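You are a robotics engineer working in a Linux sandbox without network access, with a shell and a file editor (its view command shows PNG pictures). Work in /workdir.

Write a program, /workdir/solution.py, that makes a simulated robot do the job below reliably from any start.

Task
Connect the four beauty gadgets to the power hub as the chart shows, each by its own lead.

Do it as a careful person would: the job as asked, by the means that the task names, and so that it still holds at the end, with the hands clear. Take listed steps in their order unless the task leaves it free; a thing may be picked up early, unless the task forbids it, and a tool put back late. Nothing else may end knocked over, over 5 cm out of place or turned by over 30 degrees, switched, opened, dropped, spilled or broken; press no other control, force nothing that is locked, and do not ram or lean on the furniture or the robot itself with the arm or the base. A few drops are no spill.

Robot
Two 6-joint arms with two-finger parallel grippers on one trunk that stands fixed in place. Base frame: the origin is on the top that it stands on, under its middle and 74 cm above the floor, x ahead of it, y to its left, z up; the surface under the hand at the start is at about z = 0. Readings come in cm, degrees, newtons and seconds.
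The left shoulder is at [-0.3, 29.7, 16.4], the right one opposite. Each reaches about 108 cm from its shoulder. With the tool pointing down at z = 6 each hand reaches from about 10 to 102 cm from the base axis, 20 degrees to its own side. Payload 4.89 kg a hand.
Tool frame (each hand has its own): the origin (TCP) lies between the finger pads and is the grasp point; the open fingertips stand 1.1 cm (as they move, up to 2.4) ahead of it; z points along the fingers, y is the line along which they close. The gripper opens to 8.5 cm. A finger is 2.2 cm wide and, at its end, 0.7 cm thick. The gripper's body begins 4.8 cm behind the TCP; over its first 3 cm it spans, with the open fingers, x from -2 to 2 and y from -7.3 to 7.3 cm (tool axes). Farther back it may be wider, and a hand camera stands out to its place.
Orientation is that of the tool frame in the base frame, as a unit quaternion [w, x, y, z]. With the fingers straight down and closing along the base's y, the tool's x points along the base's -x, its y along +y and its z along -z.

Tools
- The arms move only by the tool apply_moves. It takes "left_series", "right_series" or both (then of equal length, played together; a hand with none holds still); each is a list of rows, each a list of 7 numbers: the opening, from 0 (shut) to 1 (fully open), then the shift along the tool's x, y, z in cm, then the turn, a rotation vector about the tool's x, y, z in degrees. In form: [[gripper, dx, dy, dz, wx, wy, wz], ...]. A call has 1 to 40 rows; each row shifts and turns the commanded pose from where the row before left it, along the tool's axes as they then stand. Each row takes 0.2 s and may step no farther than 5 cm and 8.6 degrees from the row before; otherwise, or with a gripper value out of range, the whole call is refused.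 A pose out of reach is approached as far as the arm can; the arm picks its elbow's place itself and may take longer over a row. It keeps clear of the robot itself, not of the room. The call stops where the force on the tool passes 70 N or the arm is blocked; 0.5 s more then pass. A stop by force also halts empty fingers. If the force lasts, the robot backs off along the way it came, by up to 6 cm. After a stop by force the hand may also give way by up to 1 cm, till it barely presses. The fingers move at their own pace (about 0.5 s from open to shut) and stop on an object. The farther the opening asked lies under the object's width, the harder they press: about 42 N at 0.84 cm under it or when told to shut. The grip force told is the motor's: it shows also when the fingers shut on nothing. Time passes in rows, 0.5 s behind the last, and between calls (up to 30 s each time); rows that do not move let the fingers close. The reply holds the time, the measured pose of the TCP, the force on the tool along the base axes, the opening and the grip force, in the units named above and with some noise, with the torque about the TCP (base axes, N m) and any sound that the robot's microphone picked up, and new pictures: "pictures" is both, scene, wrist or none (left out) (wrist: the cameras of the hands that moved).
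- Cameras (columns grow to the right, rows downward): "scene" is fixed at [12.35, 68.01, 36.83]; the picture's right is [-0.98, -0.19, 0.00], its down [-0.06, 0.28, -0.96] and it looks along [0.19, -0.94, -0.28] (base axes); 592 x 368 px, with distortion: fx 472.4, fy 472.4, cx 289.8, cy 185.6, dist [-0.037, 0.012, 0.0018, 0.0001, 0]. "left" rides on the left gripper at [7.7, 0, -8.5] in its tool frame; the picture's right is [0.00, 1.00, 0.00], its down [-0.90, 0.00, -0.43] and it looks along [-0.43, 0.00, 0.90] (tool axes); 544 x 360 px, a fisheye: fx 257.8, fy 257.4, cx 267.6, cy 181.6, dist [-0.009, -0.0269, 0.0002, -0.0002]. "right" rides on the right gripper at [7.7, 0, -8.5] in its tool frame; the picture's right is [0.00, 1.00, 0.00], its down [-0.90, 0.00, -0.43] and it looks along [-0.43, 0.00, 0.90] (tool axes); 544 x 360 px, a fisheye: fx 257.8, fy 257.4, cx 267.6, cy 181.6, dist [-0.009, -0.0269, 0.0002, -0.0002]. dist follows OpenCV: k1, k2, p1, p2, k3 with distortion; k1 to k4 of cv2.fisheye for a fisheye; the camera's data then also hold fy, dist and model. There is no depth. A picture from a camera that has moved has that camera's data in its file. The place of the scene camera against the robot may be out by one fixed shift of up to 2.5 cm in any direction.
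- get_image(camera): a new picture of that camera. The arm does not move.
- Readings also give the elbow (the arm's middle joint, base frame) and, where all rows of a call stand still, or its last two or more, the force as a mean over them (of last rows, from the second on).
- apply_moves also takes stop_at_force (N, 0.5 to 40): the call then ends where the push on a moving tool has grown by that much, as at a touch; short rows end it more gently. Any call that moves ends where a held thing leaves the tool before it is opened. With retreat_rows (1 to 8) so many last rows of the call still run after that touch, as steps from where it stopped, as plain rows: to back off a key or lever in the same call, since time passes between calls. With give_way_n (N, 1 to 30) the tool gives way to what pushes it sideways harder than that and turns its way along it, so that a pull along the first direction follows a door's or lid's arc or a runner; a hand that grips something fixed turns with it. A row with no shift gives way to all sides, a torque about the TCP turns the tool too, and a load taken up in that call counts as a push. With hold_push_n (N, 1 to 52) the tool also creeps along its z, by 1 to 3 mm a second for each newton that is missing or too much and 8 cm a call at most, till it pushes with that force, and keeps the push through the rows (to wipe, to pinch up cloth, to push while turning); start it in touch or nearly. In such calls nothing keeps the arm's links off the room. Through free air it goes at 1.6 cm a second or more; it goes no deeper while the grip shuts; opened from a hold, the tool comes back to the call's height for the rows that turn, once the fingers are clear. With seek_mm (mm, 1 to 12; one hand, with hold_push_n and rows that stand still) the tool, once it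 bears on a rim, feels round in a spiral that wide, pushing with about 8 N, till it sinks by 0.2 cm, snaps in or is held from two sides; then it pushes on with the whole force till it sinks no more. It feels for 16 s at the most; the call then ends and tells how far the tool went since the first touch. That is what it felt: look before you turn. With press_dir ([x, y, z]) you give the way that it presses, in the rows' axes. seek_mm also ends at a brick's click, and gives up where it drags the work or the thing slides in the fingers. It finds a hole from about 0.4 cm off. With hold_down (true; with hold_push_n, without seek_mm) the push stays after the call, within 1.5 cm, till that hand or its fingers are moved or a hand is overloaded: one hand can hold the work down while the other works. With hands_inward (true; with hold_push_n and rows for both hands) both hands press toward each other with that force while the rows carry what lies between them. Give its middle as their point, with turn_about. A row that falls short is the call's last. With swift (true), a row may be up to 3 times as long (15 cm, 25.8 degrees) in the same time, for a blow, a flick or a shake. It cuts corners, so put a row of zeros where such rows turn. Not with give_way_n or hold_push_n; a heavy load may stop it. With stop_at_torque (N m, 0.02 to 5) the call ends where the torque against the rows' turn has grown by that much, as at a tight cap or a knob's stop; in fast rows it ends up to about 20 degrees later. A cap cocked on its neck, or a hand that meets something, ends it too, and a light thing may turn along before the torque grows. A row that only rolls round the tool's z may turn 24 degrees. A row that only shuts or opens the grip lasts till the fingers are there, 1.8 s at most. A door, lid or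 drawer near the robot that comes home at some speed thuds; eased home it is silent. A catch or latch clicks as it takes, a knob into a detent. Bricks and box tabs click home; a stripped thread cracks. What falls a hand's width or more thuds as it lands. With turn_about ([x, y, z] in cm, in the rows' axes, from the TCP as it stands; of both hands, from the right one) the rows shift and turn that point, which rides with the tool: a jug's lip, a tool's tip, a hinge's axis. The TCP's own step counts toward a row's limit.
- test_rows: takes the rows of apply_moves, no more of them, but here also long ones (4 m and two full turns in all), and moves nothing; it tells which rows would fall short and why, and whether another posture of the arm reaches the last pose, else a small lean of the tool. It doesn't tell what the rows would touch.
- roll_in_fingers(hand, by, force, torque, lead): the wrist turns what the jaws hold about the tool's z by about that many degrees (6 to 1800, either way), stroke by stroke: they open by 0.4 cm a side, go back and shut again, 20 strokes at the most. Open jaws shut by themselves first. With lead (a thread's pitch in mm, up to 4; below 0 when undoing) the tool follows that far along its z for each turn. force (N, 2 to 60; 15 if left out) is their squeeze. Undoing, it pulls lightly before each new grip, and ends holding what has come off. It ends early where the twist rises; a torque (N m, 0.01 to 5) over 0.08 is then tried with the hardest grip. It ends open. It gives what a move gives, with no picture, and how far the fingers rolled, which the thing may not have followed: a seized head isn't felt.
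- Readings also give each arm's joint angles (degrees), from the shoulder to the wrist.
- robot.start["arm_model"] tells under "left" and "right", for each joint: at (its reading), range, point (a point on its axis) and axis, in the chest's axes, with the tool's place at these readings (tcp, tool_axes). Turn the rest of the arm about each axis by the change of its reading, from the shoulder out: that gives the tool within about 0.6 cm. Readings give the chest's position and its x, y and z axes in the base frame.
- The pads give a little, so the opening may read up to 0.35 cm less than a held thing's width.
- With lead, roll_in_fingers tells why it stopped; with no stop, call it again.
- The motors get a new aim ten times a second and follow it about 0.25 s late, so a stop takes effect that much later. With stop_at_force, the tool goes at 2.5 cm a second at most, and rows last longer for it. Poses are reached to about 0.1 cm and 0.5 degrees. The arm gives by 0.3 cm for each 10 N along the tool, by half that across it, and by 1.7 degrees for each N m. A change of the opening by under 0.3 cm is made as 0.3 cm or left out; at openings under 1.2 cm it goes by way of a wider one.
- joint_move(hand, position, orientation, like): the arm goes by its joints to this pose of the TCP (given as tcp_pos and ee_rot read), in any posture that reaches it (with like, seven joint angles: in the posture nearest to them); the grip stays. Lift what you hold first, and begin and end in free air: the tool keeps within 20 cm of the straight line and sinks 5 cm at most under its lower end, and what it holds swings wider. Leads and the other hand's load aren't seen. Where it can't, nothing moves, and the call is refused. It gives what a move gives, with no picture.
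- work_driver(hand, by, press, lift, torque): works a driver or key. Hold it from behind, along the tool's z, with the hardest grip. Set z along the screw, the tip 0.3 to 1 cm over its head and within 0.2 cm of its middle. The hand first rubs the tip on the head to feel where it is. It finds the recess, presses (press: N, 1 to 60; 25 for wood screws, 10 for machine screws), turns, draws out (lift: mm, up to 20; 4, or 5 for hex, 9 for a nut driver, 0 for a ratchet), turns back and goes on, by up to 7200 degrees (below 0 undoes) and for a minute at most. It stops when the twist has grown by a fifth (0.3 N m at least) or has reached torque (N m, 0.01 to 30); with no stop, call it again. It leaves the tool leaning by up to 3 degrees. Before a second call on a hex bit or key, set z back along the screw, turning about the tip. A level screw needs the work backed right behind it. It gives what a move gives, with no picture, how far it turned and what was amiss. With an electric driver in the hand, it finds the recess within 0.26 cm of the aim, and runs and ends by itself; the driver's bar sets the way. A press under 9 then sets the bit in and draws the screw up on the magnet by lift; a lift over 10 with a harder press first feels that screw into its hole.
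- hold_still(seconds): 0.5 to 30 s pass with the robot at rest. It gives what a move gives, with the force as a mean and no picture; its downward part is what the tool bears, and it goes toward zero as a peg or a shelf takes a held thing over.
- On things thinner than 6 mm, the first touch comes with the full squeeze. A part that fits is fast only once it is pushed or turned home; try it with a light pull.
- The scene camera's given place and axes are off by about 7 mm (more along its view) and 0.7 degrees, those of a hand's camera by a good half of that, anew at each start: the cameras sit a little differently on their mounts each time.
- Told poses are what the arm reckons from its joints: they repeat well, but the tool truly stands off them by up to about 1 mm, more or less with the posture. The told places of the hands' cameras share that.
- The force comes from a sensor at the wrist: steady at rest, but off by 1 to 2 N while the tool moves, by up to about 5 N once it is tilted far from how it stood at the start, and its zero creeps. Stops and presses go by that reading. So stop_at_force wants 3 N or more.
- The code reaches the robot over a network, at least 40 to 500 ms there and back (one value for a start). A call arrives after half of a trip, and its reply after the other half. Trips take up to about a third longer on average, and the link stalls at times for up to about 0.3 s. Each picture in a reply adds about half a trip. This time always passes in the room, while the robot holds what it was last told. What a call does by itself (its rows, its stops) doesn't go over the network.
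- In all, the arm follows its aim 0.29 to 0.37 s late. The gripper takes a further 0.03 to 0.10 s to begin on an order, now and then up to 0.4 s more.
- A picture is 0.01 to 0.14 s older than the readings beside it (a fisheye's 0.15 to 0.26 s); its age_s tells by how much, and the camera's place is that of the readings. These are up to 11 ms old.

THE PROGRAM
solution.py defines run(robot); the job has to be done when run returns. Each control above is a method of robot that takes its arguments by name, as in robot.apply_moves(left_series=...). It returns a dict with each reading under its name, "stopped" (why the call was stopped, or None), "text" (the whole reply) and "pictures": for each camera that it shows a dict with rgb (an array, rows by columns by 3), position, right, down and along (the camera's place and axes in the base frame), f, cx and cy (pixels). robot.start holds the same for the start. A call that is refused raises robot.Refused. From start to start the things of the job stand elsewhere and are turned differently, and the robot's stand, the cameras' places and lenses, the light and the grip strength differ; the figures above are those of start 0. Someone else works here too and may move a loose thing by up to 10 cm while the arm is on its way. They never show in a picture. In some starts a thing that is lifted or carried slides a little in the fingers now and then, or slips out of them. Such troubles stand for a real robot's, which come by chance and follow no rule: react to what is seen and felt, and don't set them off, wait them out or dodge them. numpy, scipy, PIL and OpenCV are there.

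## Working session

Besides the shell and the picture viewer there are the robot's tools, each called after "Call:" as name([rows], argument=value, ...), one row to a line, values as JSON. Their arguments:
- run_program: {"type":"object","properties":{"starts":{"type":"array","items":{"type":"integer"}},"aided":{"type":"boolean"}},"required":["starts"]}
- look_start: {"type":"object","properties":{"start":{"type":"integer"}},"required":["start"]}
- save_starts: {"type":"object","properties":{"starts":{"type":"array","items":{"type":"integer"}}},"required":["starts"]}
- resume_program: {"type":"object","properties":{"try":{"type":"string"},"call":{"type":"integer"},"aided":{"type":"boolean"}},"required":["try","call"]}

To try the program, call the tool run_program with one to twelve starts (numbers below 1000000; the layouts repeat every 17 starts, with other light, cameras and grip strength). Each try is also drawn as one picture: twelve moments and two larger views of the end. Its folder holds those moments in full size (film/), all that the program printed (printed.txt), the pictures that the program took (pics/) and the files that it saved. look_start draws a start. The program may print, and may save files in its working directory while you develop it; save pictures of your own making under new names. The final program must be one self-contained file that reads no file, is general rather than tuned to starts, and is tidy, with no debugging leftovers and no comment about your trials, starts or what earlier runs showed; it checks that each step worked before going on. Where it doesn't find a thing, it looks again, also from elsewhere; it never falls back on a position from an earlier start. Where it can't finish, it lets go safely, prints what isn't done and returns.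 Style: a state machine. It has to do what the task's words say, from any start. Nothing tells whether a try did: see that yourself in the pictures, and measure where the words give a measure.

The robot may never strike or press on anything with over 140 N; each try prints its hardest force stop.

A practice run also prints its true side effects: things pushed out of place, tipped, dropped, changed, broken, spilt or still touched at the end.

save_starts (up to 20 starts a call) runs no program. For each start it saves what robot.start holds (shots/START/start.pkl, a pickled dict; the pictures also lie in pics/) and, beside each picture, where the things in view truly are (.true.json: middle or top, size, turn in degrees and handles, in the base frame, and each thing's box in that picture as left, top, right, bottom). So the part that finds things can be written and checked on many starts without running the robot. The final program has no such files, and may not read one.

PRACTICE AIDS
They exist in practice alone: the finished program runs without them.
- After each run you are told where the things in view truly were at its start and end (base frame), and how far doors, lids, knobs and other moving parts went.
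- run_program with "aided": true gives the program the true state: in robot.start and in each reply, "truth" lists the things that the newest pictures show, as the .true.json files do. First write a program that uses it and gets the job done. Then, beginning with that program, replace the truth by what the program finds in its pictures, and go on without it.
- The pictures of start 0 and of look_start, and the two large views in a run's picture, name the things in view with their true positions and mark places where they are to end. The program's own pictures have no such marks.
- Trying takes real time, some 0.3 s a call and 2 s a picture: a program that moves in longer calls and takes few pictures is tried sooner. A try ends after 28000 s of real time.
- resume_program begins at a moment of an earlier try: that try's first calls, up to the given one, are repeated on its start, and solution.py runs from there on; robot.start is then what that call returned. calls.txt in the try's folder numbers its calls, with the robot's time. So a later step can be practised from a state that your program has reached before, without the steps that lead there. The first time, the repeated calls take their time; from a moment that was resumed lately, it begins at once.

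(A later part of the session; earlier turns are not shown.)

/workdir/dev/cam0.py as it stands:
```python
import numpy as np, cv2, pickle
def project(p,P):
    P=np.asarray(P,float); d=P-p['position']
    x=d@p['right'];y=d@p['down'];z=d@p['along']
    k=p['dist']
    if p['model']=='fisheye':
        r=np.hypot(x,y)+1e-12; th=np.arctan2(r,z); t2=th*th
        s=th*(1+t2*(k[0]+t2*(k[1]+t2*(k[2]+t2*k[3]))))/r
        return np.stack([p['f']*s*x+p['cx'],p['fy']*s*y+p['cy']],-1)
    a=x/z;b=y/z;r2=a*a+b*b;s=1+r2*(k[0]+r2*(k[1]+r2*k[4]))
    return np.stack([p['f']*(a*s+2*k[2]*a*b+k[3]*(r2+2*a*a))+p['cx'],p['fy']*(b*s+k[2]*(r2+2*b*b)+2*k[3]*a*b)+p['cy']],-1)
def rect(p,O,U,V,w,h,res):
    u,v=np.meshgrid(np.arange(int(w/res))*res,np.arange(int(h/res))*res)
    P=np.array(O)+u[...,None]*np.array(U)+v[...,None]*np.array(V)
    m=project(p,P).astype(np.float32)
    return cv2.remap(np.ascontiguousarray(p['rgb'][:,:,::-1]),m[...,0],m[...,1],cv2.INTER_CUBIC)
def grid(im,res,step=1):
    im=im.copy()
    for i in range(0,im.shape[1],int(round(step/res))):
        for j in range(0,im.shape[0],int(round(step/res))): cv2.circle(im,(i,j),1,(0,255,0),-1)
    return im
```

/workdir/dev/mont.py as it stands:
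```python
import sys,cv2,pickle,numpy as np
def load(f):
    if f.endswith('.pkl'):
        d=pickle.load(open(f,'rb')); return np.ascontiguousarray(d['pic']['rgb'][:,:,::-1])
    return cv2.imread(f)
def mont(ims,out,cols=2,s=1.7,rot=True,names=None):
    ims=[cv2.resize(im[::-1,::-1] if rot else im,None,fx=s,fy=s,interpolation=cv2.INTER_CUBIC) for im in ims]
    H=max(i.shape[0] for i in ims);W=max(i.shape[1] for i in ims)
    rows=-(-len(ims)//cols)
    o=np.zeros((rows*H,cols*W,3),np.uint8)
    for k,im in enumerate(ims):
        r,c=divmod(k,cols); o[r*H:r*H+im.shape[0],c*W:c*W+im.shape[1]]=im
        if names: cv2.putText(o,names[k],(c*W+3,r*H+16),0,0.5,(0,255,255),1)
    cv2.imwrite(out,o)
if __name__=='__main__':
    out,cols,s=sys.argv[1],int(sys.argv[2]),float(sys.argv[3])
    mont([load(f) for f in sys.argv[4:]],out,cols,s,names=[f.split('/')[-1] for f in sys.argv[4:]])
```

Call:
run_program(starts=[17,18,19,20,21,22,23,24,25], aided=true)

```text
start 17: the program ran to its end; ended at 27 s after 21 calls; force stops 0; side effects: none; picture: runs/008_start17/film.png
truly, at the start (base frame, cm): red lead middle [20.2, -3.4, 0.2]; red plug middle [31.1, -5.7, 0.6], turned -84.0 degrees; red plug middle [30.3, 1.1, 0.6], turned -84.0 degrees; blue lead middle [21.2, 10.3, 0.2]; blue plug middle [30.6, 16.0, 0.5], turned -77.0 degrees; blue plug middle [32.0, 9.4, 0.5], turned -77.0 degrees; black lead middle [21.9, -31.9, 0.2]; black plug middle [32.9, -31.5, 0.6], turned -70.0 degrees; black plug middle [30.6, -25.1, 0.6], turned -70.0 degrees; yellow lead middle [22.6, -18.0, 0.2]; yellow plug middle [32.8, -13.7, 0.5], turned -85.0 degrees; yellow plug middle [33.2, -20.5, 0.5], turned -85.0 degrees; brush washer middle [47.5, -33.0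, 7.1], turned -90.0 degrees; nail drill middle [47.5, 5.2, 9.4], turned -90.0 degrees; power hub middle [47.5, -8.5, 3.1], turned -90.0 degrees; lit mirror middle [47.5, 15.8, 10.5], turned -90.0 degrees
truly, at the end (base frame, cm): red lead middle [20.2, -3.4, 0.2]; red plug middle [31.1, -5.7, 0.6], turned -84.0 degrees; red plug middle [30.3, 1.1, 0.6], turned -84.0 degrees; blue lead middle [21.2, 10.3, 0.2]; blue plug middle [30.6, 16.0, 0.5], turned -77.0 degrees; blue plug middle [32.0, 9.4, 0.5], turned -77.0 degrees; black lead middle [21.9, -31.9, 0.2]; black plug middle [32.9, -31.5, 0.6], turned -70.0 degrees; black plug middle [30.6, -25.1, 0.6], turned -70.0 degrees; yellow lead middle [22.6, -18.0, 0.2]; yellow plug middle [32.8, -13.7, 0.5], turned -85.0 degrees; yellow plug middle [33.2, -20.5, 0.5], turned -85.0 degrees; wax warmer middle [47.5, -22.4, 6.3], turned -90.0 degrees; brush washer middle [47.5, -33.0, 7.1], turned -90.0 degrees; power hub middle [47.5, -8.5, 3.1], turned -90.0 degrees; nail drill middle [47.5, 5.2, 9.4], turned -90.0 degrees
[]
[]

start 18: the program ran to its end; ended at 26 s after 21 calls; force stops 0; side effects: none; picture: runs/008_start18/film.png
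truly, at the start (base frame, cm): red lead middle [24.6, -6.0, 0.2]; red plug middle [33.0, -13.1, 0.6], turned -112.0 degrees; red plug middle [35.6, -6.9, 0.6], turned -112.0 degrees; blue lead middle [22.7, 7.1, 0.2]; blue plug middle [33.0, 10.8, 0.5], turned -88.0 degrees; blue plug middle [33.1, 4.0, 0.5], turned -88.0 degrees; black lead middle [24.8, -35.8, 0.2]; black plug middle [31.9, -44.3, 0.6], turned -122.0 degrees; black plug middle [35.6, -38.5, 0.6], turned -122.0 degrees; yellow lead middle [26.5, -23.0, 0.2]; yellow plug middle [37.5, -24.3, 0.5], turned -115.0 degrees; yellow plug middle [34.5, -30.4, 0.5], turned -115.0 degrees; nail drill middle [47.5, -4.8, 9.4], turned -90.0 degrees; brush washer middle [47.5, -43.0, 7.1], turned -90.0 degrees; lit mirror middle [47.5, 5.8, 10.5], turned -90.0 degrees; wax warmer middle [47.5, -32.4, 6.3], turned -90.0 degrees
truly, at the end (base frame, cm): red lead middle [24.6, -6.0, 0.2]; red plug middle [33.0, -13.1, 0.6], turned -112.0 degrees; red plug middle [35.6, -6.9, 0.6], turned -112.0 degrees; blue lead middle [22.7, 7.1, 0.2]; blue plug middle [33.0, 10.8, 0.5], turned -88.0 degrees; blue plug middle [33.1, 4.0, 0.5], turned -88.0 degrees; black lead middle [24.8, -35.8, 0.2]; black plug middle [31.9, -44.3, 0.6], turned -122.0 degrees; black plug middle [35.6, -38.5, 0.6], turned -122.0 degrees; yellow lead middle [26.5, -23.0, 0.2]; yellow plug middle [37.5, -24.3, 0.5], turned -115.0 degrees; yellow plug middle [34.5, -30.4, 0.5], turned -115.0 degrees; wax warmer middle [47.5, -32.4, 6.3], turned -90.0 degrees; brush washer middle [47.5, -43.0, 7.1], turned -90.0 degrees; power hub middle [47.5, -18.5, 3.1], turned -90.0 degrees; nail drill middle [47.5, -4.8, 9.4], turned -90.0 degrees
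[]
[]

start 19: the program ran to its end; ended at 26 s after 21 calls; force stops 0; side effects: none; picture: runs/008_start19/film.png
truly, at the start (base frame, cm): red lead middle [27.9, 3.3, 0.2]; red plug middle [38.3, -0.1, 0.6], turned -92.0 degrees; red plug middle [38.6, 6.7, 0.6], turned -92.0 degrees; blue lead middle [19.0, 10.0, 0.2]; blue plug middle [29.1, 14.4, 0.5], turned -85.0 degrees; blue plug middle [29.6, 7.7, 0.5], turned -85.0 degrees; black lead middle [25.2, -32.1, 0.2]; black plug middle [36.2, -33.0, 0.6], turned -77.0 degrees; black plug middle [34.7, -26.4, 0.6], turned -77.0 degrees; yellow lead middle [26.1, -15.0, 0.2]; yellow plug middle [36.0, -10.2, 0.5], turned -82.0 degrees; yellow plug middle [36.8, -17.0, 0.5], turned -82.0 degrees; brush washer middle [47.5, -33.0, 7.1], turned -90.0 degrees; wax warmer middle [47.5, -22.4, 6.3], turned -90.0 degrees; lit mirror middle [47.5, 15.8, 10.5], turned -90.0 degrees; nail drill middle [59.5, -4.2, 9.4], turned -91.0 degrees
truly, at the end (base frame, cm): red lead middle [27.9, 3.3, 0.2]; red plug middle [38.3, -0.1, 0.6], turned -92.0 degrees; red plug middle [38.6, 6.7, 0.6], turned -92.0 degrees; blue lead middle [19.0, 10.0, 0.2]; blue plug middle [29.1, 14.4, 0.5], turned -85.0 degrees; blue plug middle [29.6, 7.7, 0.5], turned -85.0 degrees; black lead middle [25.2, -32.1, 0.2]; black plug middle [36.2, -33.0, 0.6], turned -77.0 degrees; black plug middle [34.7, -26.4, 0.6], turned -77.0 degrees; yellow lead middle [26.1, -15.0, 0.2]; yellow plug middle [36.0, -10.2, 0.5], turned -82.0 degrees; yellow plug middle [36.8, -17.0, 0.5], turned -82.0 degrees; wax warmer middle [47.5, -22.4, 6.3], turned -90.0 degrees; power hub middle [47.5, -8.5, 3.1], turned -90.0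 degrees; brush washer middle [47.5, -33.0, 7.1], turned -90.0 degrees; nail drill middle [59.5, -4.2, 9.4], turned -91.0 degrees
[]
[]

start 20: the program ran to its end; ended at 23 s after 21 calls; force stops 0; side effects: none; picture: runs/008_start20/film.png
truly, at the start (base frame, cm): red lead middle [26.8, -10.4, 0.3]; red plug middle [37.1, -14.5, 0.6], turned -94.0 degrees; red plug middle [37.6, -7.7, 0.6], turned -94.0 degrees; blue lead middle [20.5, 7.7, 0.2]; blue plug middle [28.5, 15.3, 0.5], turned -64.0 degrees; blue plug middle [31.4, 9.2, 0.5], turned -64.0 degrees; black lead middle [16.4, -25.7, 0.2]; black plug middle [26.8, -29.4, 0.6], turned -92.0 degrees; black plug middle [27.1, -22.6, 0.6], turned -92.0 degrees; yellow lead middle [20.1, -15.2, 0.2]; yellow plug middle [30.0, -10.2, 0.5], turned -81.0 degrees; yellow plug middle [30.9, -17.0, 0.5], turned -81.0 degrees; nail drill middle [47.5, 5.2, 9.4], turned -90.0 degrees; lit mirror middle [47.5, 15.8, 10.5], turned -90.0 degrees; brush washer middle [47.5, -33.0, 7.1], turned -90.0 degrees; power hub middle [47.5, -8.5, 3.1], turned -90.0 degrees
truly, at the end (base frame, cm): red lead middle [26.8, -10.4, 0.3]; red plug middle [37.1, -14.5, 0.6], turned -94.0 degrees; red plug middle [37.6, -7.7, 0.6], turned -94.0 degrees; blue lead middle [20.5, 7.7, 0.2]; blue plug middle [28.5, 15.3, 0.5], turned -64.0 degrees; blue plug middle [31.4, 9.2, 0.5], turned -64.0 degrees; black lead middle [16.4, -25.7, 0.2]; black plug middle [26.8, -29.4, 0.6], turned -92.0 degrees; black plug middle [27.1, -22.6, 0.6], turned -92.0 degrees; yellow lead middle [20.1, -15.2, 0.2]; yellow plug middle [30.0, -10.2, 0.5], turned -81.0 degrees; yellow plug middle [30.9, -17.0, 0.5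], turned -81.0 degrees; wax warmer middle [47.5, -22.4, 6.3], turned -90.0 degrees; power hub middle [47.5, -8.5, 3.1], turned -90.0 degrees; brush washer middle [47.5, -33.0, 7.1], turned -90.0 degrees; nail drill middle [47.5, 5.2, 9.4], turned -90.0 degrees
[]
[]

start 21: the program ran to its end; ended at 26 s after 21 calls; force stops 0; side effects: none; picture: runs/008_start21/film.png
truly, at the start (base frame, cm): red lead middle [26.5, -4.4, 0.5]; red plug middle [36.5, -8.9, 0.6], turned -94.0 degrees; red plug middle [37.0, -2.1, 0.6], turned -94.0 degrees; blue lead middle [16.4, 6.4, 0.2]; blue plug middle [27.4, 6.1, 0.5], turned -110.0 degrees; blue plug middle [25.0, -0.3, 0.5], turned -110.0 degrees; black lead middle [17.3, -26.4, 0.2]; black plug middle [27.5, -30.6, 0.6], turned -95.0 degrees; black plug middle [28.0, -23.8, 0.6], turned -95.0 degrees; yellow lead middle [26.4, -13.6, 0.2]; yellow plug middle [37.4, -14.0, 0.5], turned -110.0 degrees; yellow plug middle [35.0, -20.3, 0.5], turned -110.0 degrees; brush washer middle [47.5, -33.0, 7.1], turned -90.0 degrees; nail drill middle [47.5, 5.2, 9.4], turned -90.0 degrees; lit mirror middle [47.5, 15.8, 10.5], turned -90.0 degrees; power hub middle [47.5, -8.5, 3.1], turned -90.0 degrees
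truly, at the end (base frame, cm): red lead middle [26.5, -4.4, 0.5]; red plug middle [36.5, -8.9, 0.6], turned -94.0 degrees; red plug middle [37.0, -2.1, 0.6], turned -94.0 degrees; blue lead middle [16.4, 6.4, 0.2]; blue plug middle [27.4, 6.1, 0.5], turned -110.0 degrees; blue plug middle [25.0, -0.3, 0.5], turned -110.0 degrees; black lead middle [17.3, -26.4, 0.2]; black plug middle [27.5, -30.6, 0.6], turned -95.0 degrees; black plug middle [28.0, -23.8, 0.6], turned -95.0 degrees; yellow lead middle [26.4, -13.6, 0.2]; yellow plug middle [37.4, -14.0, 0.5], turned -110.0 degrees; yellow plug middle [35.0, -20.3, 0.5], turned -110.0 degrees; brush washer middle [47.5, -33.0, 7.1], turned -90.0 degrees; power hub middle [47.5, -8.5, 3.1], turned -90.0 degrees; wax warmer middle [60.7, -13.3, 6.3], turned -99.0 degrees; nail drill middle [47.5, 5.2, 9.4], turned -90.0 degrees
[]
[]

start 22: the program ran to its end; ended at 28 s after 21 calls; force stops 0; side effects: none; picture: runs/008_start22/film.png
truly, at the start (base frame, cm): red lead middle [24.8, -1.1, 0.2]; red plug middle [34.5, -6.4, 0.6], turned -101.0 degrees; red plug middle [35.7, 0.3, 0.6], turned -101.0 degrees; blue lead middle [15.5, 4.3, 0.3]; blue plug middle [26.7, 7.1, 0.5], turned -94.0 degrees; blue plug middle [25.2, -0.2, 0.5], turned -92.0 degrees; black lead middle [21.3, -24.3, 0.3]; black plug middle [30.7, -30.7, 0.6], turned -109.0 degrees; black plug middle [32.0, -23.9, 0.6], turned -107.0 degrees; yellow lead middle [19.6, -16.8, 0.3]; yellow plug middle [30.1, -12.2, 0.5], turned -82.0 degrees; yellow plug middle [29.7, -18.6, 0.5], turned -79.0 degrees; brush washer middle [47.5, -33.0, 7.1], turned -90.0 degrees; lit mirror middle [47.5, 15.8, 10.5], turned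 -90.0 degrees; nail drill middle [47.5, 5.2, 9.4], turned -90.0 degrees; wax warmer middle [47.5, -22.4, 6.3], turned -90.0 degrees
truly, at the end (base frame, cm): red lead middle [24.8, -1.1, 0.2]; red plug middle [34.5, -6.4, 0.6], turned -101.0 degrees; red plug middle [35.7, 0.3, 0.6], turned -101.0 degrees; blue lead middle [15.5, 4.3, 0.3]; blue plug middle [26.7, 7.1, 0.5], turned -94.0 degrees; blue plug middle [25.2, -0.2, 0.5], turned -92.0 degrees; black lead middle [21.3, -24.3, 0.3]; black plug middle [30.7, -30.7, 0.6], turned -109.0 degrees; black plug middle [32.0, -23.9, 0.6], turned -107.0 degrees; yellow lead middle [19.6, -16.8, 0.3]; yellow plug middle [30.1, -12.2, 0.5], turned -82.0 degrees; yellow plug middle [29.7, -18.6, 0.5], turned -79.0 degrees; wax warmer middle [47.5, -22.4, 6.3], turned -90.0 degrees; power hub middle [47.5, -8.5, 3.1], turned -90.0 degrees; brush washer middle [47.5, -33.0, 7.1], turned -90.0 degrees; nail drill middle [47.5, 5.2, 9.4], turned -90.0 degrees
[]
[]

start 23: the program ran to its end; ended at 32 s after 21 calls; force stops 0; side effects: none; picture: runs/008_start23/film.png
truly, at the start (base frame, cm): red lead middle [21.2, -2.8, 0.2]; red plug middle [31.3, -7.3, 0.6], turned -96.0 degrees; red plug middle [32.0, -0.5, 0.6], turned -96.0 degrees; blue lead middle [26.7, 19.9, 0.2]; blue plug middle [37.7, 21.3, 0.5], turned -101.0 degrees; blue plug middle [36.3, 14.6, 0.5], turned -101.0 degrees; black lead middle [23.2, -34.4, 0.2]; black plug middle [34.2, -33.4, 0.6], turned -67.0 degrees; black plug middle [31.5, -27.2, 0.6], turned -67.0 degrees; yellow lead middle [21.9, -15.0, 0.2]; yellow plug middle [33.0, -15.4, 0.5], turned -110.0 degrees; yellow plug middle [30.5, -21.7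, 0.5], turned -110.0 degrees; brush washer middle [47.5, -33.0, 7.1], turned -90.0 degrees; nail drill middle [47.5, 5.2, 9.4], turned -90.0 degrees; lit mirror middle [47.5, 15.8, 10.5], turned -90.0 degrees; power hub middle [47.5, -8.5, 3.1], turned -90.0 degrees
truly, at the end (base frame, cm): red lead middle [21.2, -2.8, 0.2]; red plug middle [31.3, -7.3, 0.6], turned -96.0 degrees; red plug middle [32.0, -0.5, 0.6], turned -96.0 degrees; blue lead middle [26.7, 19.9, 0.2]; blue plug middle [37.7, 21.3, 0.5], turned -101.0 degrees; blue plug middle [36.3, 14.6, 0.5], turned -101.0 degrees; black lead middle [23.2, -34.4, 0.2]; black plug middle [34.2, -33.4, 0.6], turned -67.0 degrees; black plug middle [31.5, -27.2, 0.6], turned -67.0 degrees; yellow lead middle [21.9, -15.0, 0.2]; yellow plug middle [33.0, -15.4, 0.5], turned -110.0 degrees; yellow plug middle [30.5, -21.7, 0.5], turned -110.0 degrees; wax warmer middle [47.5, -22.4, 6.3], turned -90.0 degrees; brush washer middle [47.5, -33.0, 7.1], turned -90.0 degrees; power hub middle [47.5, -8.5, 3.1], turned -90.0 degrees; nail drill middle [47.5, 5.2, 9.4], turned -90.0 degrees
[]
[]

start 24: the program ran to its end; ended at 32 s after 21 calls; force stops 0; side effects: none; picture: runs/008_start24/film.png
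truly, at the start (base frame, cm): red lead middle [23.8, -6.5, 0.2]; red plug middle [34.7, -8.2, 0.6], turned -81.0 degrees; red plug middle [33.7, -1.5, 0.6], turned -81.0 degrees; blue lead middle [25.1, 5.5, 0.2]; blue plug middle [32.6, 13.6, 0.5], turned -61.0 degrees; blue plug middle [35.8, 7.5, 0.5], turned -61.0 degrees; black lead middle [26.9, -26.2, 0.3]; black plug middle [34.7, -34.0, 0.6], turned -117.0 degrees; black plug middle [37.8, -28.1, 0.6], turned -118.0 degrees; yellow lead middle [24.9, -22.0, 0.3]; yellow plug middle [33.5, -15.0, 0.5], turned -70.0 degrees; yellow plug middle [35.8, -21.4, 0.5], turned -70.0 degrees; brush washer middle [47.5, -33.0, 7.1], turned -90.0 degrees; nail drill middle [47.5, 5.2, 9.4], turned -90.0 degrees; lit mirror middle [47.5, 15.8, 10.5], turned -90.0 degrees; power hub middle [47.5, -8.5, 3.1], turned -90.0 degrees
truly, at the end (base frame, cm): red lead middle [23.8, -6.5, 0.2]; red plug middle [34.7, -8.2, 0.6], turned -81.0 degrees; red plug middle [33.7, -1.5, 0.6], turned -81.0 degrees; blue lead middle [25.1, 5.5, 0.2]; blue plug middle [32.6, 13.6, 0.5], turned -61.0 degrees; blue plug middle [35.8, 7.5, 0.5], turned -61.0 degrees; black lead middle [26.9, -26.2, 0.3]; black plug middle [34.7, -34.0, 0.6], turned -117.0 degrees; black plug middle [37.8, -28.1, 0.6], turned -118.0 degrees; yellow lead middle [24.9, -22.0, 0.3]; yellow plug middle [33.5, -15.0, 0.5], turned -70.0 degrees; yellow plug middle [35.8, -21.4, 0.5], turned -70.0 degrees; wax warmer middle [47.5, -22.4, 6.3], turned -90.0 degrees; brush washer middle [47.5, -33.0, 7.1], turned -90.0 degrees; power hub middle [47.5, -8.5, 3.1], turned -90.0 degrees; nail drill middle [47.5, 5.2, 9.4], turned -90.0 degrees
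[]
[]

start 25: the program ran to its end; ended at 25 s after 21 calls; force stops 0; side effects: none; picture: runs/008_start25/film.png
truly, at the start (base frame, cm): red lead middle [24.0, 4.9, 0.2]; red plug middle [34.0, 0.1, 0.6], turned -97.0 degrees; red plug middle [34.9, 6.9, 0.6], turned -97.0 degrees; blue lead middle [13.9, 2.0, 0.3]; blue plug middle [24.5, 5.2, 0.5], turned -92.0 degrees; blue plug middle [24.2, -1.6, 0.5], turned -91.0 degrees; black lead middle [20.8, -25.9, 0.2]; black plug middle [30.5, -31.3, 0.6], turned -101.0 degrees; black plug middle [31.8, -24.6, 0.6], turned -101.0 degrees; yellow lead middle [26.2, -15.2, 0.2]; yellow plug middle [34.8, -8.3, 0.5], turned -69.0 degrees; yellow plug middle [37.1, -14.7, 0.5], turned -69.0 degrees; brush washer middle [47.5, -33.0, 7.1], turned -90.0 degrees; lit mirror middle [47.5, 15.8, 10.5], turned -90.0 degrees; nail drill middle [47.5, 5.2, 9.4], turned -90.0 degrees; wax warmer middle [47.5, -22.4, 6.3], turned -90.0 degrees
truly, at the end (base frame, cm): red lead middle [24.0, 4.9, 0.2]; red plug middle [34.0, 0.1, 0.6], turned -97.0 degrees; red plug middle [34.9, 6.9, 0.6], turned -97.0 degrees; blue lead middle [13.9, 2.0, 0.3]; blue plug middle [24.5, 5.2, 0.5], turned -92.0 degrees; blue plug middle [24.2, -1.6, 0.5], turned -91.0 degrees; black lead middle [20.8, -25.9, 0.2]; black plug middle [30.5, -31.3, 0.6], turned -101.0 degrees; black plug middle [31.8, -24.6, 0.6], turned -101.0 degrees; yellow lead middle [26.2, -15.2, 0.2]; yellow plug middle [34.8, -8.3, 0.5], turned -69.0 degrees; yellow plug middle [37.1, -14.7, 0.5], turned -69.0 degrees; power hub middle [47.5, -8.5, 3.1], turned -90.0 degrees; wax warmer middle [47.5, -22.4, 6.3], turned -90.0 degrees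; brush washer middle [47.5, -33.0, 7.1], turned -90.0 degrees; nail drill middle [47.5, 5.2, 9.4], turned -90.0 degrees
[]
[]
```

Call:
run_program(starts=[26,27,28,29,30,31], aided=true)

```text
start 26: the program ran to its end; ended at 29 s after 21 calls; force stops 0; side effects: none; picture: runs/009_start26/film.png
truly, at the start (base frame, cm): red lead middle [26.6, -9.6, 0.2]; red plug middle [36.8, -14.2, 0.6], turned -97.0 degrees; red plug middle [37.3, -7.4, 0.6], turned -99.0 degrees; blue lead middle [22.0, 11.3, 0.2]; blue plug middle [30.1, 18.8, 0.5], turned -65.0 degrees; blue plug middle [32.8, 12.6, 0.5], turned -65.0 degrees; black lead middle [26.3, -26.9, 0.2]; black plug middle [35.2, -33.5, 0.6], turned -109.0 degrees; black plug middle [37.4, -27.1, 0.6], turned -109.0 degrees; yellow lead middle [20.6, -9.8, 0.3]; yellow plug middle [31.7, -9.7, 0.5], turned -106.0 degrees; yellow plug middle [29.5, -16.0, 0.5], turned -105.0 degrees; brush washer middle [47.5, -33.0, 7.1], turned -90.0 degrees; wax warmer middle [47.5, -22.4, 6.3], turned -90.0 degrees; lit mirror middle [47.5, 15.8, 10.5], turned -90.0 degrees; nail drill middle [47.5, 5.2, 9.4], turned -90.0 degrees
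truly, at the end (base frame, cm): red lead middle [26.6, -9.6, 0.2]; red plug middle [37.3, -7.4, 0.6], turned -99.0 degrees; blue lead middle [22.0, 11.3, 0.2]; blue plug middle [30.1, 18.8, 0.5], turned -65.0 degrees; blue plug middle [32.8, 12.6, 0.5], turned -65.0 degrees; black lead middle [26.3, -26.9, 0.2]; black plug middle [35.2, -33.5, 0.6], turned -109.0 degrees; black plug middle [37.4, -27.1, 0.6], turned -109.0 degrees; yellow lead middle [20.6, -9.8, 0.3]; yellow plug middle [31.7, -9.7, 0.5], turned -106.0 degrees; yellow plug middle [29.5, -16.0, 0.5], turned -105.0 degrees; wax warmer middle [47.5, -22.4, 6.3], turned -90.0 degrees; power hub middle [47.5, -8.5, 3.1], turned -90.0 degrees; brush washer middle [47.5, -33.0, 7.1], turned -90.0 degrees; nail drill middle [47.5, 5.2, 9.4], turned -90.0 degrees; lit mirror middle [47.5, 15.8, 10.5], turned -90.0 degrees
[]
[]

start 27: the program ran to its end; ended at 26 s after 21 calls; force stops 0; side effects: none; picture: runs/009_start27/film.png
truly, at the start (base frame, cm): red lead middle [26.3, -6.7, 0.2]; red plug middle [37.0, -9.3, 0.6], turned -86.0 degrees; red plug middle [36.6, -2.5, 0.6], turned -86.0 degrees; blue lead middle [24.9, 22.9, 0.2]; blue plug middle [35.6, 20.2, 0.5], turned -122.0 degrees; blue plug middle [31.9, 14.5, 0.5], turned -122.0 degrees; black lead middle [23.2, -23.5, 0.2]; black plug middle [31.2, -31.4, 0.6], turned -121.0 degrees; black plug middle [33.8, -25.3, 0.6], turned -117.0 degrees; yellow lead middle [25.2, -13.3, 0.4]; yellow plug middle [36.5, -13.1, 0.5], turned -96.0 degrees; yellow plug middle [34.3, -18.4, 0.5], turned -103.0 degrees; nail drill middle [47.5, 5.2, 9.4], turned -90.0 degrees; power hub middle [47.5, -8.5, 3.1], turned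 -90.0 degrees; lit mirror middle [47.5, 15.8, 10.5], turned -90.0 degrees; brush washer middle [47.5, -33.0, 7.1], turned -90.0 degrees
truly, at the end (base frame, cm): red lead middle [26.3, -6.7, 0.2]; red plug middle [37.0, -9.3, 0.6], turned -86.0 degrees; red plug middle [36.6, -2.5, 0.6], turned -86.0 degrees; blue lead middle [24.9, 22.9, 0.2]; blue plug middle [35.6, 20.2, 0.5], turned -122.0 degrees; blue plug middle [31.9, 14.5, 0.5], turned -122.0 degrees; black lead middle [23.2, -23.5, 0.2]; black plug middle [31.2, -31.4, 0.6], turned -121.0 degrees; black plug middle [33.8, -25.3, 0.6], turned -117.0 degrees; yellow lead middle [25.2, -13.3, 0.4]; yellow plug middle [36.5, -13.1, 0.5], turned -96.0 degrees; yellow plug middle [34.3, -18.4, 0.5], turned -103.0 degrees; wax warmer middle [47.5, -22.4, 6.3], turned -90.0 degrees; power hub middle [47.5, -8.5, 3.1], turned -90.0 degrees; brush washer middle [47.5, -33.0, 7.1], turned -90.0 degrees; nail drill middle [47.5, 5.2, 9.4], turned -90.0 degrees
[]
[]

start 28: the program ran to its end; ended at 26 s after 21 calls; force stops 0; side effects: none; picture: runs/009_start28/film.png
truly, at the start (base frame, cm): red lead middle [19.3, -3.0, 0.2]; red plug middle [27.4, -10.6, 0.6], turned -115.0 degrees; red plug middle [30.2, -4.4, 0.6], turned -115.0 degrees; blue lead middle [7.5, -9.8, 0.2]; blue plug middle [16.5, -3.4, 0.5], turned -74.0 degrees; blue plug middle [18.4, -10.0, 0.5], turned -73.0 degrees; black lead middle [21.8, -29.1, 0.3]; black plug middle [29.2, -37.2, 0.6], turned -120.0 degrees; black plug middle [32.7, -31.3, 0.6], turned -120.0 degrees; yellow lead middle [16.5, -26.2, 0.3]; yellow plug middle [24.0, -18.1, 0.5], turned -61.0 degrees; yellow plug middle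 [27.2, -24.1, 0.5], turned -62.0 degrees; brush washer middle [41.7, -43.2, 7.1], turned -88.0 degrees; nail drill middle [42.5, -4.8, 9.4], turned -90.0 degrees; lit mirror middle [42.5, 5.8, 10.5], turned -90.0 degrees; wax warmer middle [42.5, -32.4, 6.3], turned -90.0 degrees
truly, at the end (base frame, cm): red lead middle [19.3, -3.0, 0.2]; red plug middle [27.4, -10.6, 0.6], turned -115.0 degrees; red plug middle [30.2, -4.4, 0.6], turned -115.0 degrees; blue lead middle [7.5, -9.8, 0.2]; blue plug middle [16.5, -3.4, 0.5], turned -74.0 degrees; blue plug middle [18.4, -10.0, 0.5], turned -73.0 degrees; black lead middle [21.8, -29.1, 0.3]; black plug middle [29.2, -37.2, 0.6], turned -120.0 degrees; black plug middle [32.7, -31.3, 0.6], turned -120.0 degrees; yellow lead middle [16.5, -26.2, 0.3]; yellow plug middle [24.0, -18.1, 0.5], turned -61.0 degrees; yellow plug middle [27.2, -24.1, 0.5], turned -62.0 degrees; power hub middle [42.5, -18.5, 3.1], turned -90.0 degrees; wax warmer middle [42.5, -32.4, 6.3], turned -90.0 degrees; brush washer middle [41.7, -43.2, 7.1], turned -88.0 degrees; nail drill middle [42.5, -4.8, 9.4], turned -90.0 degrees
[]
[]

start 29: the program ran to its end; ended at 25 s after 21 calls; force stops 0; side effects: none; picture: runs/009_start29/film.png
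truly, at the start (base frame, cm): red lead middle [26.4, 2.4, 0.2]; red plug middle [36.9, -1.0, 0.6], turned -90.0 degrees; red plug middle [36.9, 5.8, 0.6], turned -90.0 degrees; blue lead middle [19.0, 15.3, 0.2]; blue plug middle [30.0, 16.2, 0.5], turned -103.0 degrees; blue plug middle [28.3, 9.6, 0.5], turned -103.0 degrees; black lead middle [27.0, -29.6, 0.2]; black plug middle [38.0, -30.6, 0.6], turned -77.0 degrees; black plug middle [36.5, -24.0, 0.6], turned -77.0 degrees; yellow lead middle [22.8, -13.3, 0.2]; yellow plug middle [33.3, -9.7, 0.5], turned -89.0 degrees; yellow plug middle [33.3, -16.5, 0.5], turned -89.0 degrees; brush washer middle [47.5, -33.0, 7.1], turned -90.0 degrees; lit mirror middle [59.8, 11.6, 10.5], turned -91.0 degrees; nail drill middle [47.5, 5.2, 9.4], turned -90.0 degrees; power hub middle [47.5, -8.5, 3.1], turned -90.0 degrees
truly, at the end (base frame, cm): red lead middle [26.4, 2.4, 0.2]; red plug middle [36.9, -1.0, 0.6], turned -90.0 degrees; red plug middle [36.9, 5.8, 0.6], turned -90.0 degrees; blue lead middle [19.0, 15.3, 0.2]; blue plug middle [30.0, 16.2, 0.5], turned -103.0 degrees; blue plug middle [28.3, 9.6, 0.5], turned -103.0 degrees; black lead middle [27.0, -29.6, 0.2]; black plug middle [38.0, -30.6, 0.6], turned -77.0 degrees; black plug middle [36.5, -24.0, 0.6], turned -77.0 degrees; yellow lead middle [22.8, -13.3, 0.2]; yellow plug middle [33.3, -9.7, 0.5], turned -89.0 degrees; yellow plug middle [33.3, -16.5, 0.5], turned -89.0 degrees; power hub middle [47.5, -8.5, 3.1], turned -90.0 degrees; brush washer middle [47.5, -33.0, 7.1], turned -90.0 degrees; nail drill middle [47.5, 5.2, 9.4], turned -90.0 degrees; wax warmer middle [59.8, -13.6, 6.3], turned -93.0 degrees
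[]
[]

start 30: the program ran to its end; ended at 33 s after 21 calls; force stops 0; side effects: none; picture: runs/009_start30/film.png
truly, at the start (base frame, cm): red lead middle [25.6, -4.3, 0.2]; red plug middle [36.3, -7.0, 0.6], turned -86.0 degrees; red plug middle [35.8, -0.2, 0.6], turned -86.0 degrees; blue lead middle [15.3, 15.2, 0.2]; blue plug middle [25.9, 12.3, 0.5], turned -123.0 degrees; blue plug middle [22.1, 6.7, 0.5], turned -123.0 degrees; black lead middle [23.6, -36.1, 0.2]; black plug middle [34.6, -35.1, 0.6], turned -67.0 degrees; black plug middle [31.9, -28.8, 0.6], turned -67.0 degrees; yellow lead middle [24.5, -22.3, 0.2]; yellow plug middle [31.9, -14.1, 0.5], turned -61.0 degrees; yellow plug middle [35.2, -20.1, 0.5], turned -61.0 degrees; nail drill middle [47.5, 5.2, 9.4], turned -90.0 degrees; lit mirror middle [47.5, 15.8, 10.5], turned -90.0 degrees; brush washer middle [47.5, -33.0, 7.1], turned -90.0 degrees; power hub middle [47.5, -8.5, 3.1], turned -90.0 degrees
truly, at the end (base frame, cm): red lead middle [25.6, -4.3, 0.2]; red plug middle [36.3, -7.0, 0.6], turned -86.0 degrees; red plug middle [35.8, -0.2, 0.6], turned -86.0 degrees; blue lead middle [15.3, 15.2, 0.2]; blue plug middle [25.9, 12.3, 0.5], turned -123.0 degrees; blue plug middle [22.1, 6.7, 0.5], turned -123.0 degrees; black lead middle [23.6, -36.1, 0.2]; black plug middle [34.6, -35.1, 0.6], turned -67.0 degrees; black plug middle [31.9, -28.8, 0.6], turned -67.0 degrees; yellow lead middle [24.5, -22.3, 0.2]; yellow plug middle [31.9, -14.1, 0.5], turned -61.0 degrees; yellow plug middle [35.2, -20.1, 0.5], turned -61.0 degrees; wax warmer middle [47.5, -22.4, 6.3], turned -90.0 degrees; power hub middle [47.5, -8.5, 3.1], turned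 -90.0 degrees; brush washer middle [47.5, -33.0, 7.1], turned -90.0 degrees; nail drill middle [47.5, 5.2, 9.4], turned -90.0 degrees
[]
[]

start 31: the program ran to its end; ended at 30 s after 21 calls; force stops 0; side effects: none; picture: runs/009_start31/film.png
truly, at the start (base frame, cm): red lead middle [24.6, 3.8, 0.2]; red plug middle [34.6, -0.8, 0.6], turned -97.0 degrees; red plug middle [35.4, 6.0, 0.6], turned -97.0 degrees; blue lead middle [19.8, 12.9, 0.2]; blue plug middle [29.6, 18.0, 0.5], turned -80.0 degrees; blue plug middle [30.6, 11.3, 0.5], turned -80.0 degrees; black lead middle [14.1, -24.1, 0.3]; black plug middle [24.7, -27.3, 0.6], turned -89.0 degrees; black plug middle [24.5, -20.5, 0.6], turned -89.0 degrees; yellow lead middle [26.5, -18.9, 0.2]; yellow plug middle [37.1, -15.8, 0.5], turned -92.0 degrees; yellow plug middle [36.8, -22.6, 0.5], turned -92.0 degrees; brush washer middle [47.5, -33.0, 7.1], turned -90.0 degrees; wax warmer middle [47.5, -22.4, 6.3], turned -90.0 degrees; lit mirror middle [47.5, 15.8, 10.5], turned -90.0 degrees; nail drill middle [47.5, 5.2, 9.4], turned -90.0 degrees
truly, at the end (base frame, cm): red lead middle [24.6, 3.8, 0.2]; red plug middle [34.6, -0.8, 0.6], turned -97.0 degrees; red plug middle [35.4, 6.0, 0.6], turned -97.0 degrees; blue lead middle [19.8, 12.9, 0.2]; blue plug middle [29.6, 18.0, 0.5], turned -80.0 degrees; blue plug middle [30.6, 11.3, 0.5], turned -80.0 degrees; black lead middle [14.1, -24.1, 0.3]; black plug middle [24.7, -27.3, 0.6], turned -89.0 degrees; black plug middle [24.5, -20.5, 0.6], turned -89.0 degrees; yellow lead middle [26.5, -18.9, 0.2]; yellow plug middle [37.1, -15.8, 0.5], turned -92.0 degrees; yellow plug middle [36.8, -22.6,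 0.5], turned -92.0 degrees; wax warmer middle [47.5, -22.4, 6.3], turned -90.0 degrees; brush washer middle [47.5, -33.0, 7.1], turned -90.0 degrees; power hub middle [47.5, -8.5, 3.1], turned -90.0 degrees; nail drill middle [47.5, 5.2, 9.4], turned -90.0 degrees
[]
[]
```

```bash
cd /workdir; R=runs/008_start21; Q=runs/009_start29; python3 dev/mont.py view/a.png 3 1.15 $R/{top0,top1,top2,front0,front1,front2}.pkl $Q/{front1,front2,near0}.pkl
```

```text
(no output)
```

View /workdir/view/a.png

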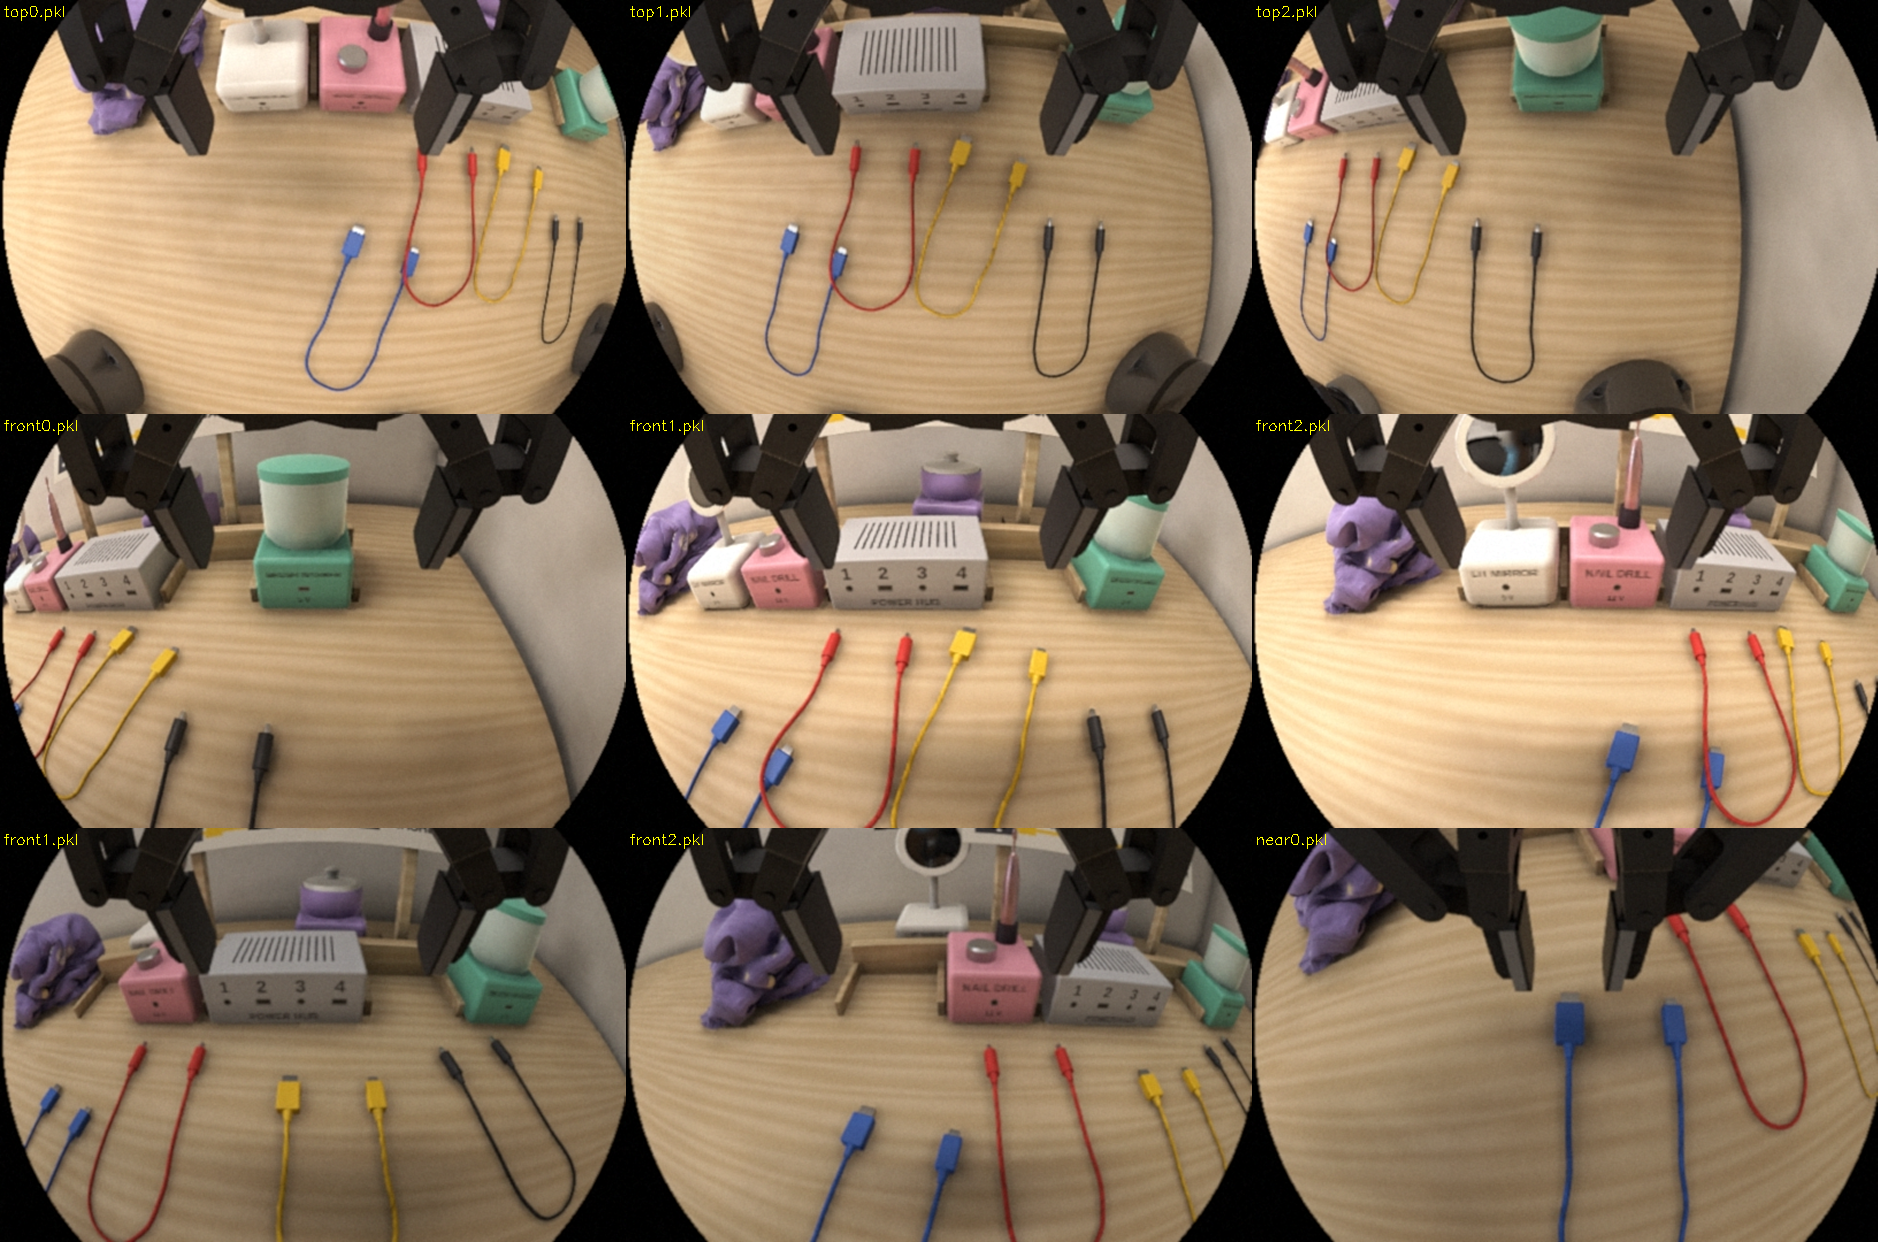

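```bash
cd /workdir; cat > dev/t1.py <<'EOF'
import sys,glob; sys.path.insert(0,'dev')
from cam0 import *
from scipy.spatial.transform import Rotation as Rot
out=[]
for d in ['runs/008_start17','runs/008_start21','runs/009_start29']:
    ps=[pickle.load(open(f'{d}/top{i}.pkl','rb')) for i in range(3)]
    im=np.median([p['pic']['rgb'] for p in ps],0)
    p=ps[1]['pic']; l=ps[1]['last']; q=l['left_ee_rot']; R=Rot.from_quat([*q[1:],q[0]]).as_matrix(); t=np.array(l['left_tcp_pos'])
    print(np.round(R.T@(p['position']-t),2),[np.round(R.T@p[k],4) for k in('right','down','along')],l['left_width'],p['f'],p['cx'],p['cy'],p['dist'])
    s=5
    big=cv2.resize((255*(im[:,:,::-1]/255)**0.6).astype(np.uint8),None,fx=s,fy=s,interpolation=cv2.INTER_CUBIC)
    for sy in(1,-1):
        for a,b in [((1.1,4.26,1.1),(-1.1,4.26,1.1)),((1.1,4.26,1.1),(1.1,5,1.1)),((1.1,5,1.1),(1.1,5,-2.6)),((-1.1,4.26,1.1),(-1.1,4.26,-2.6)),((1.1,4.26,1.1),(1.1,4.26,-2.6))]:
            P=np.linspace(a,b,12)*[1,sy,1]
            for u in project(p,P@R.T+t): cv2.circle(big,(int((u[0]+.5)*s),int((u[1]+.5)*s)),1,(0,255,0),-1)
    out.append(np.hstack([big[210*s:320*s,110*s:210*s],big[210*s:320*s,330*s:430*s]])[::-1,::-1])
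cv2.imwrite('view/a.png',np.vstack(out[:2]))
EOF
python3 dev/t1.py
```

```text
[ 7.66  0.12 -8.52] [array([0.002 , 1.    , 0.0037]), array([-0.9022,  0.0035, -0.4313]), array([-0.4313, -0.0025,  0.9022])] 8.5 257.8 267.6 181.6 [-0.009  -0.0269  0.0002 -0.0002]
[ 7.64  0.06 -8.54] [array([0.0017, 1.    , 0.0071]), array([-0.9027,  0.0045, -0.4301]), array([-0.4302, -0.0055,  0.9027])] 8.51 257.8 267.6 181.6 [-0.009  -0.0269  0.0002 -0.0002]
[ 7.64  0.07 -8.53] [array([-0.    ,  1.    ,  0.0029]), array([-0.9034,  0.0012, -0.4288]), array([-0.4288, -0.0027,  0.9034])] 8.53 257.8 267.6 181.6 [-0.009  -0.0269  0.0002 -0.0002]
```

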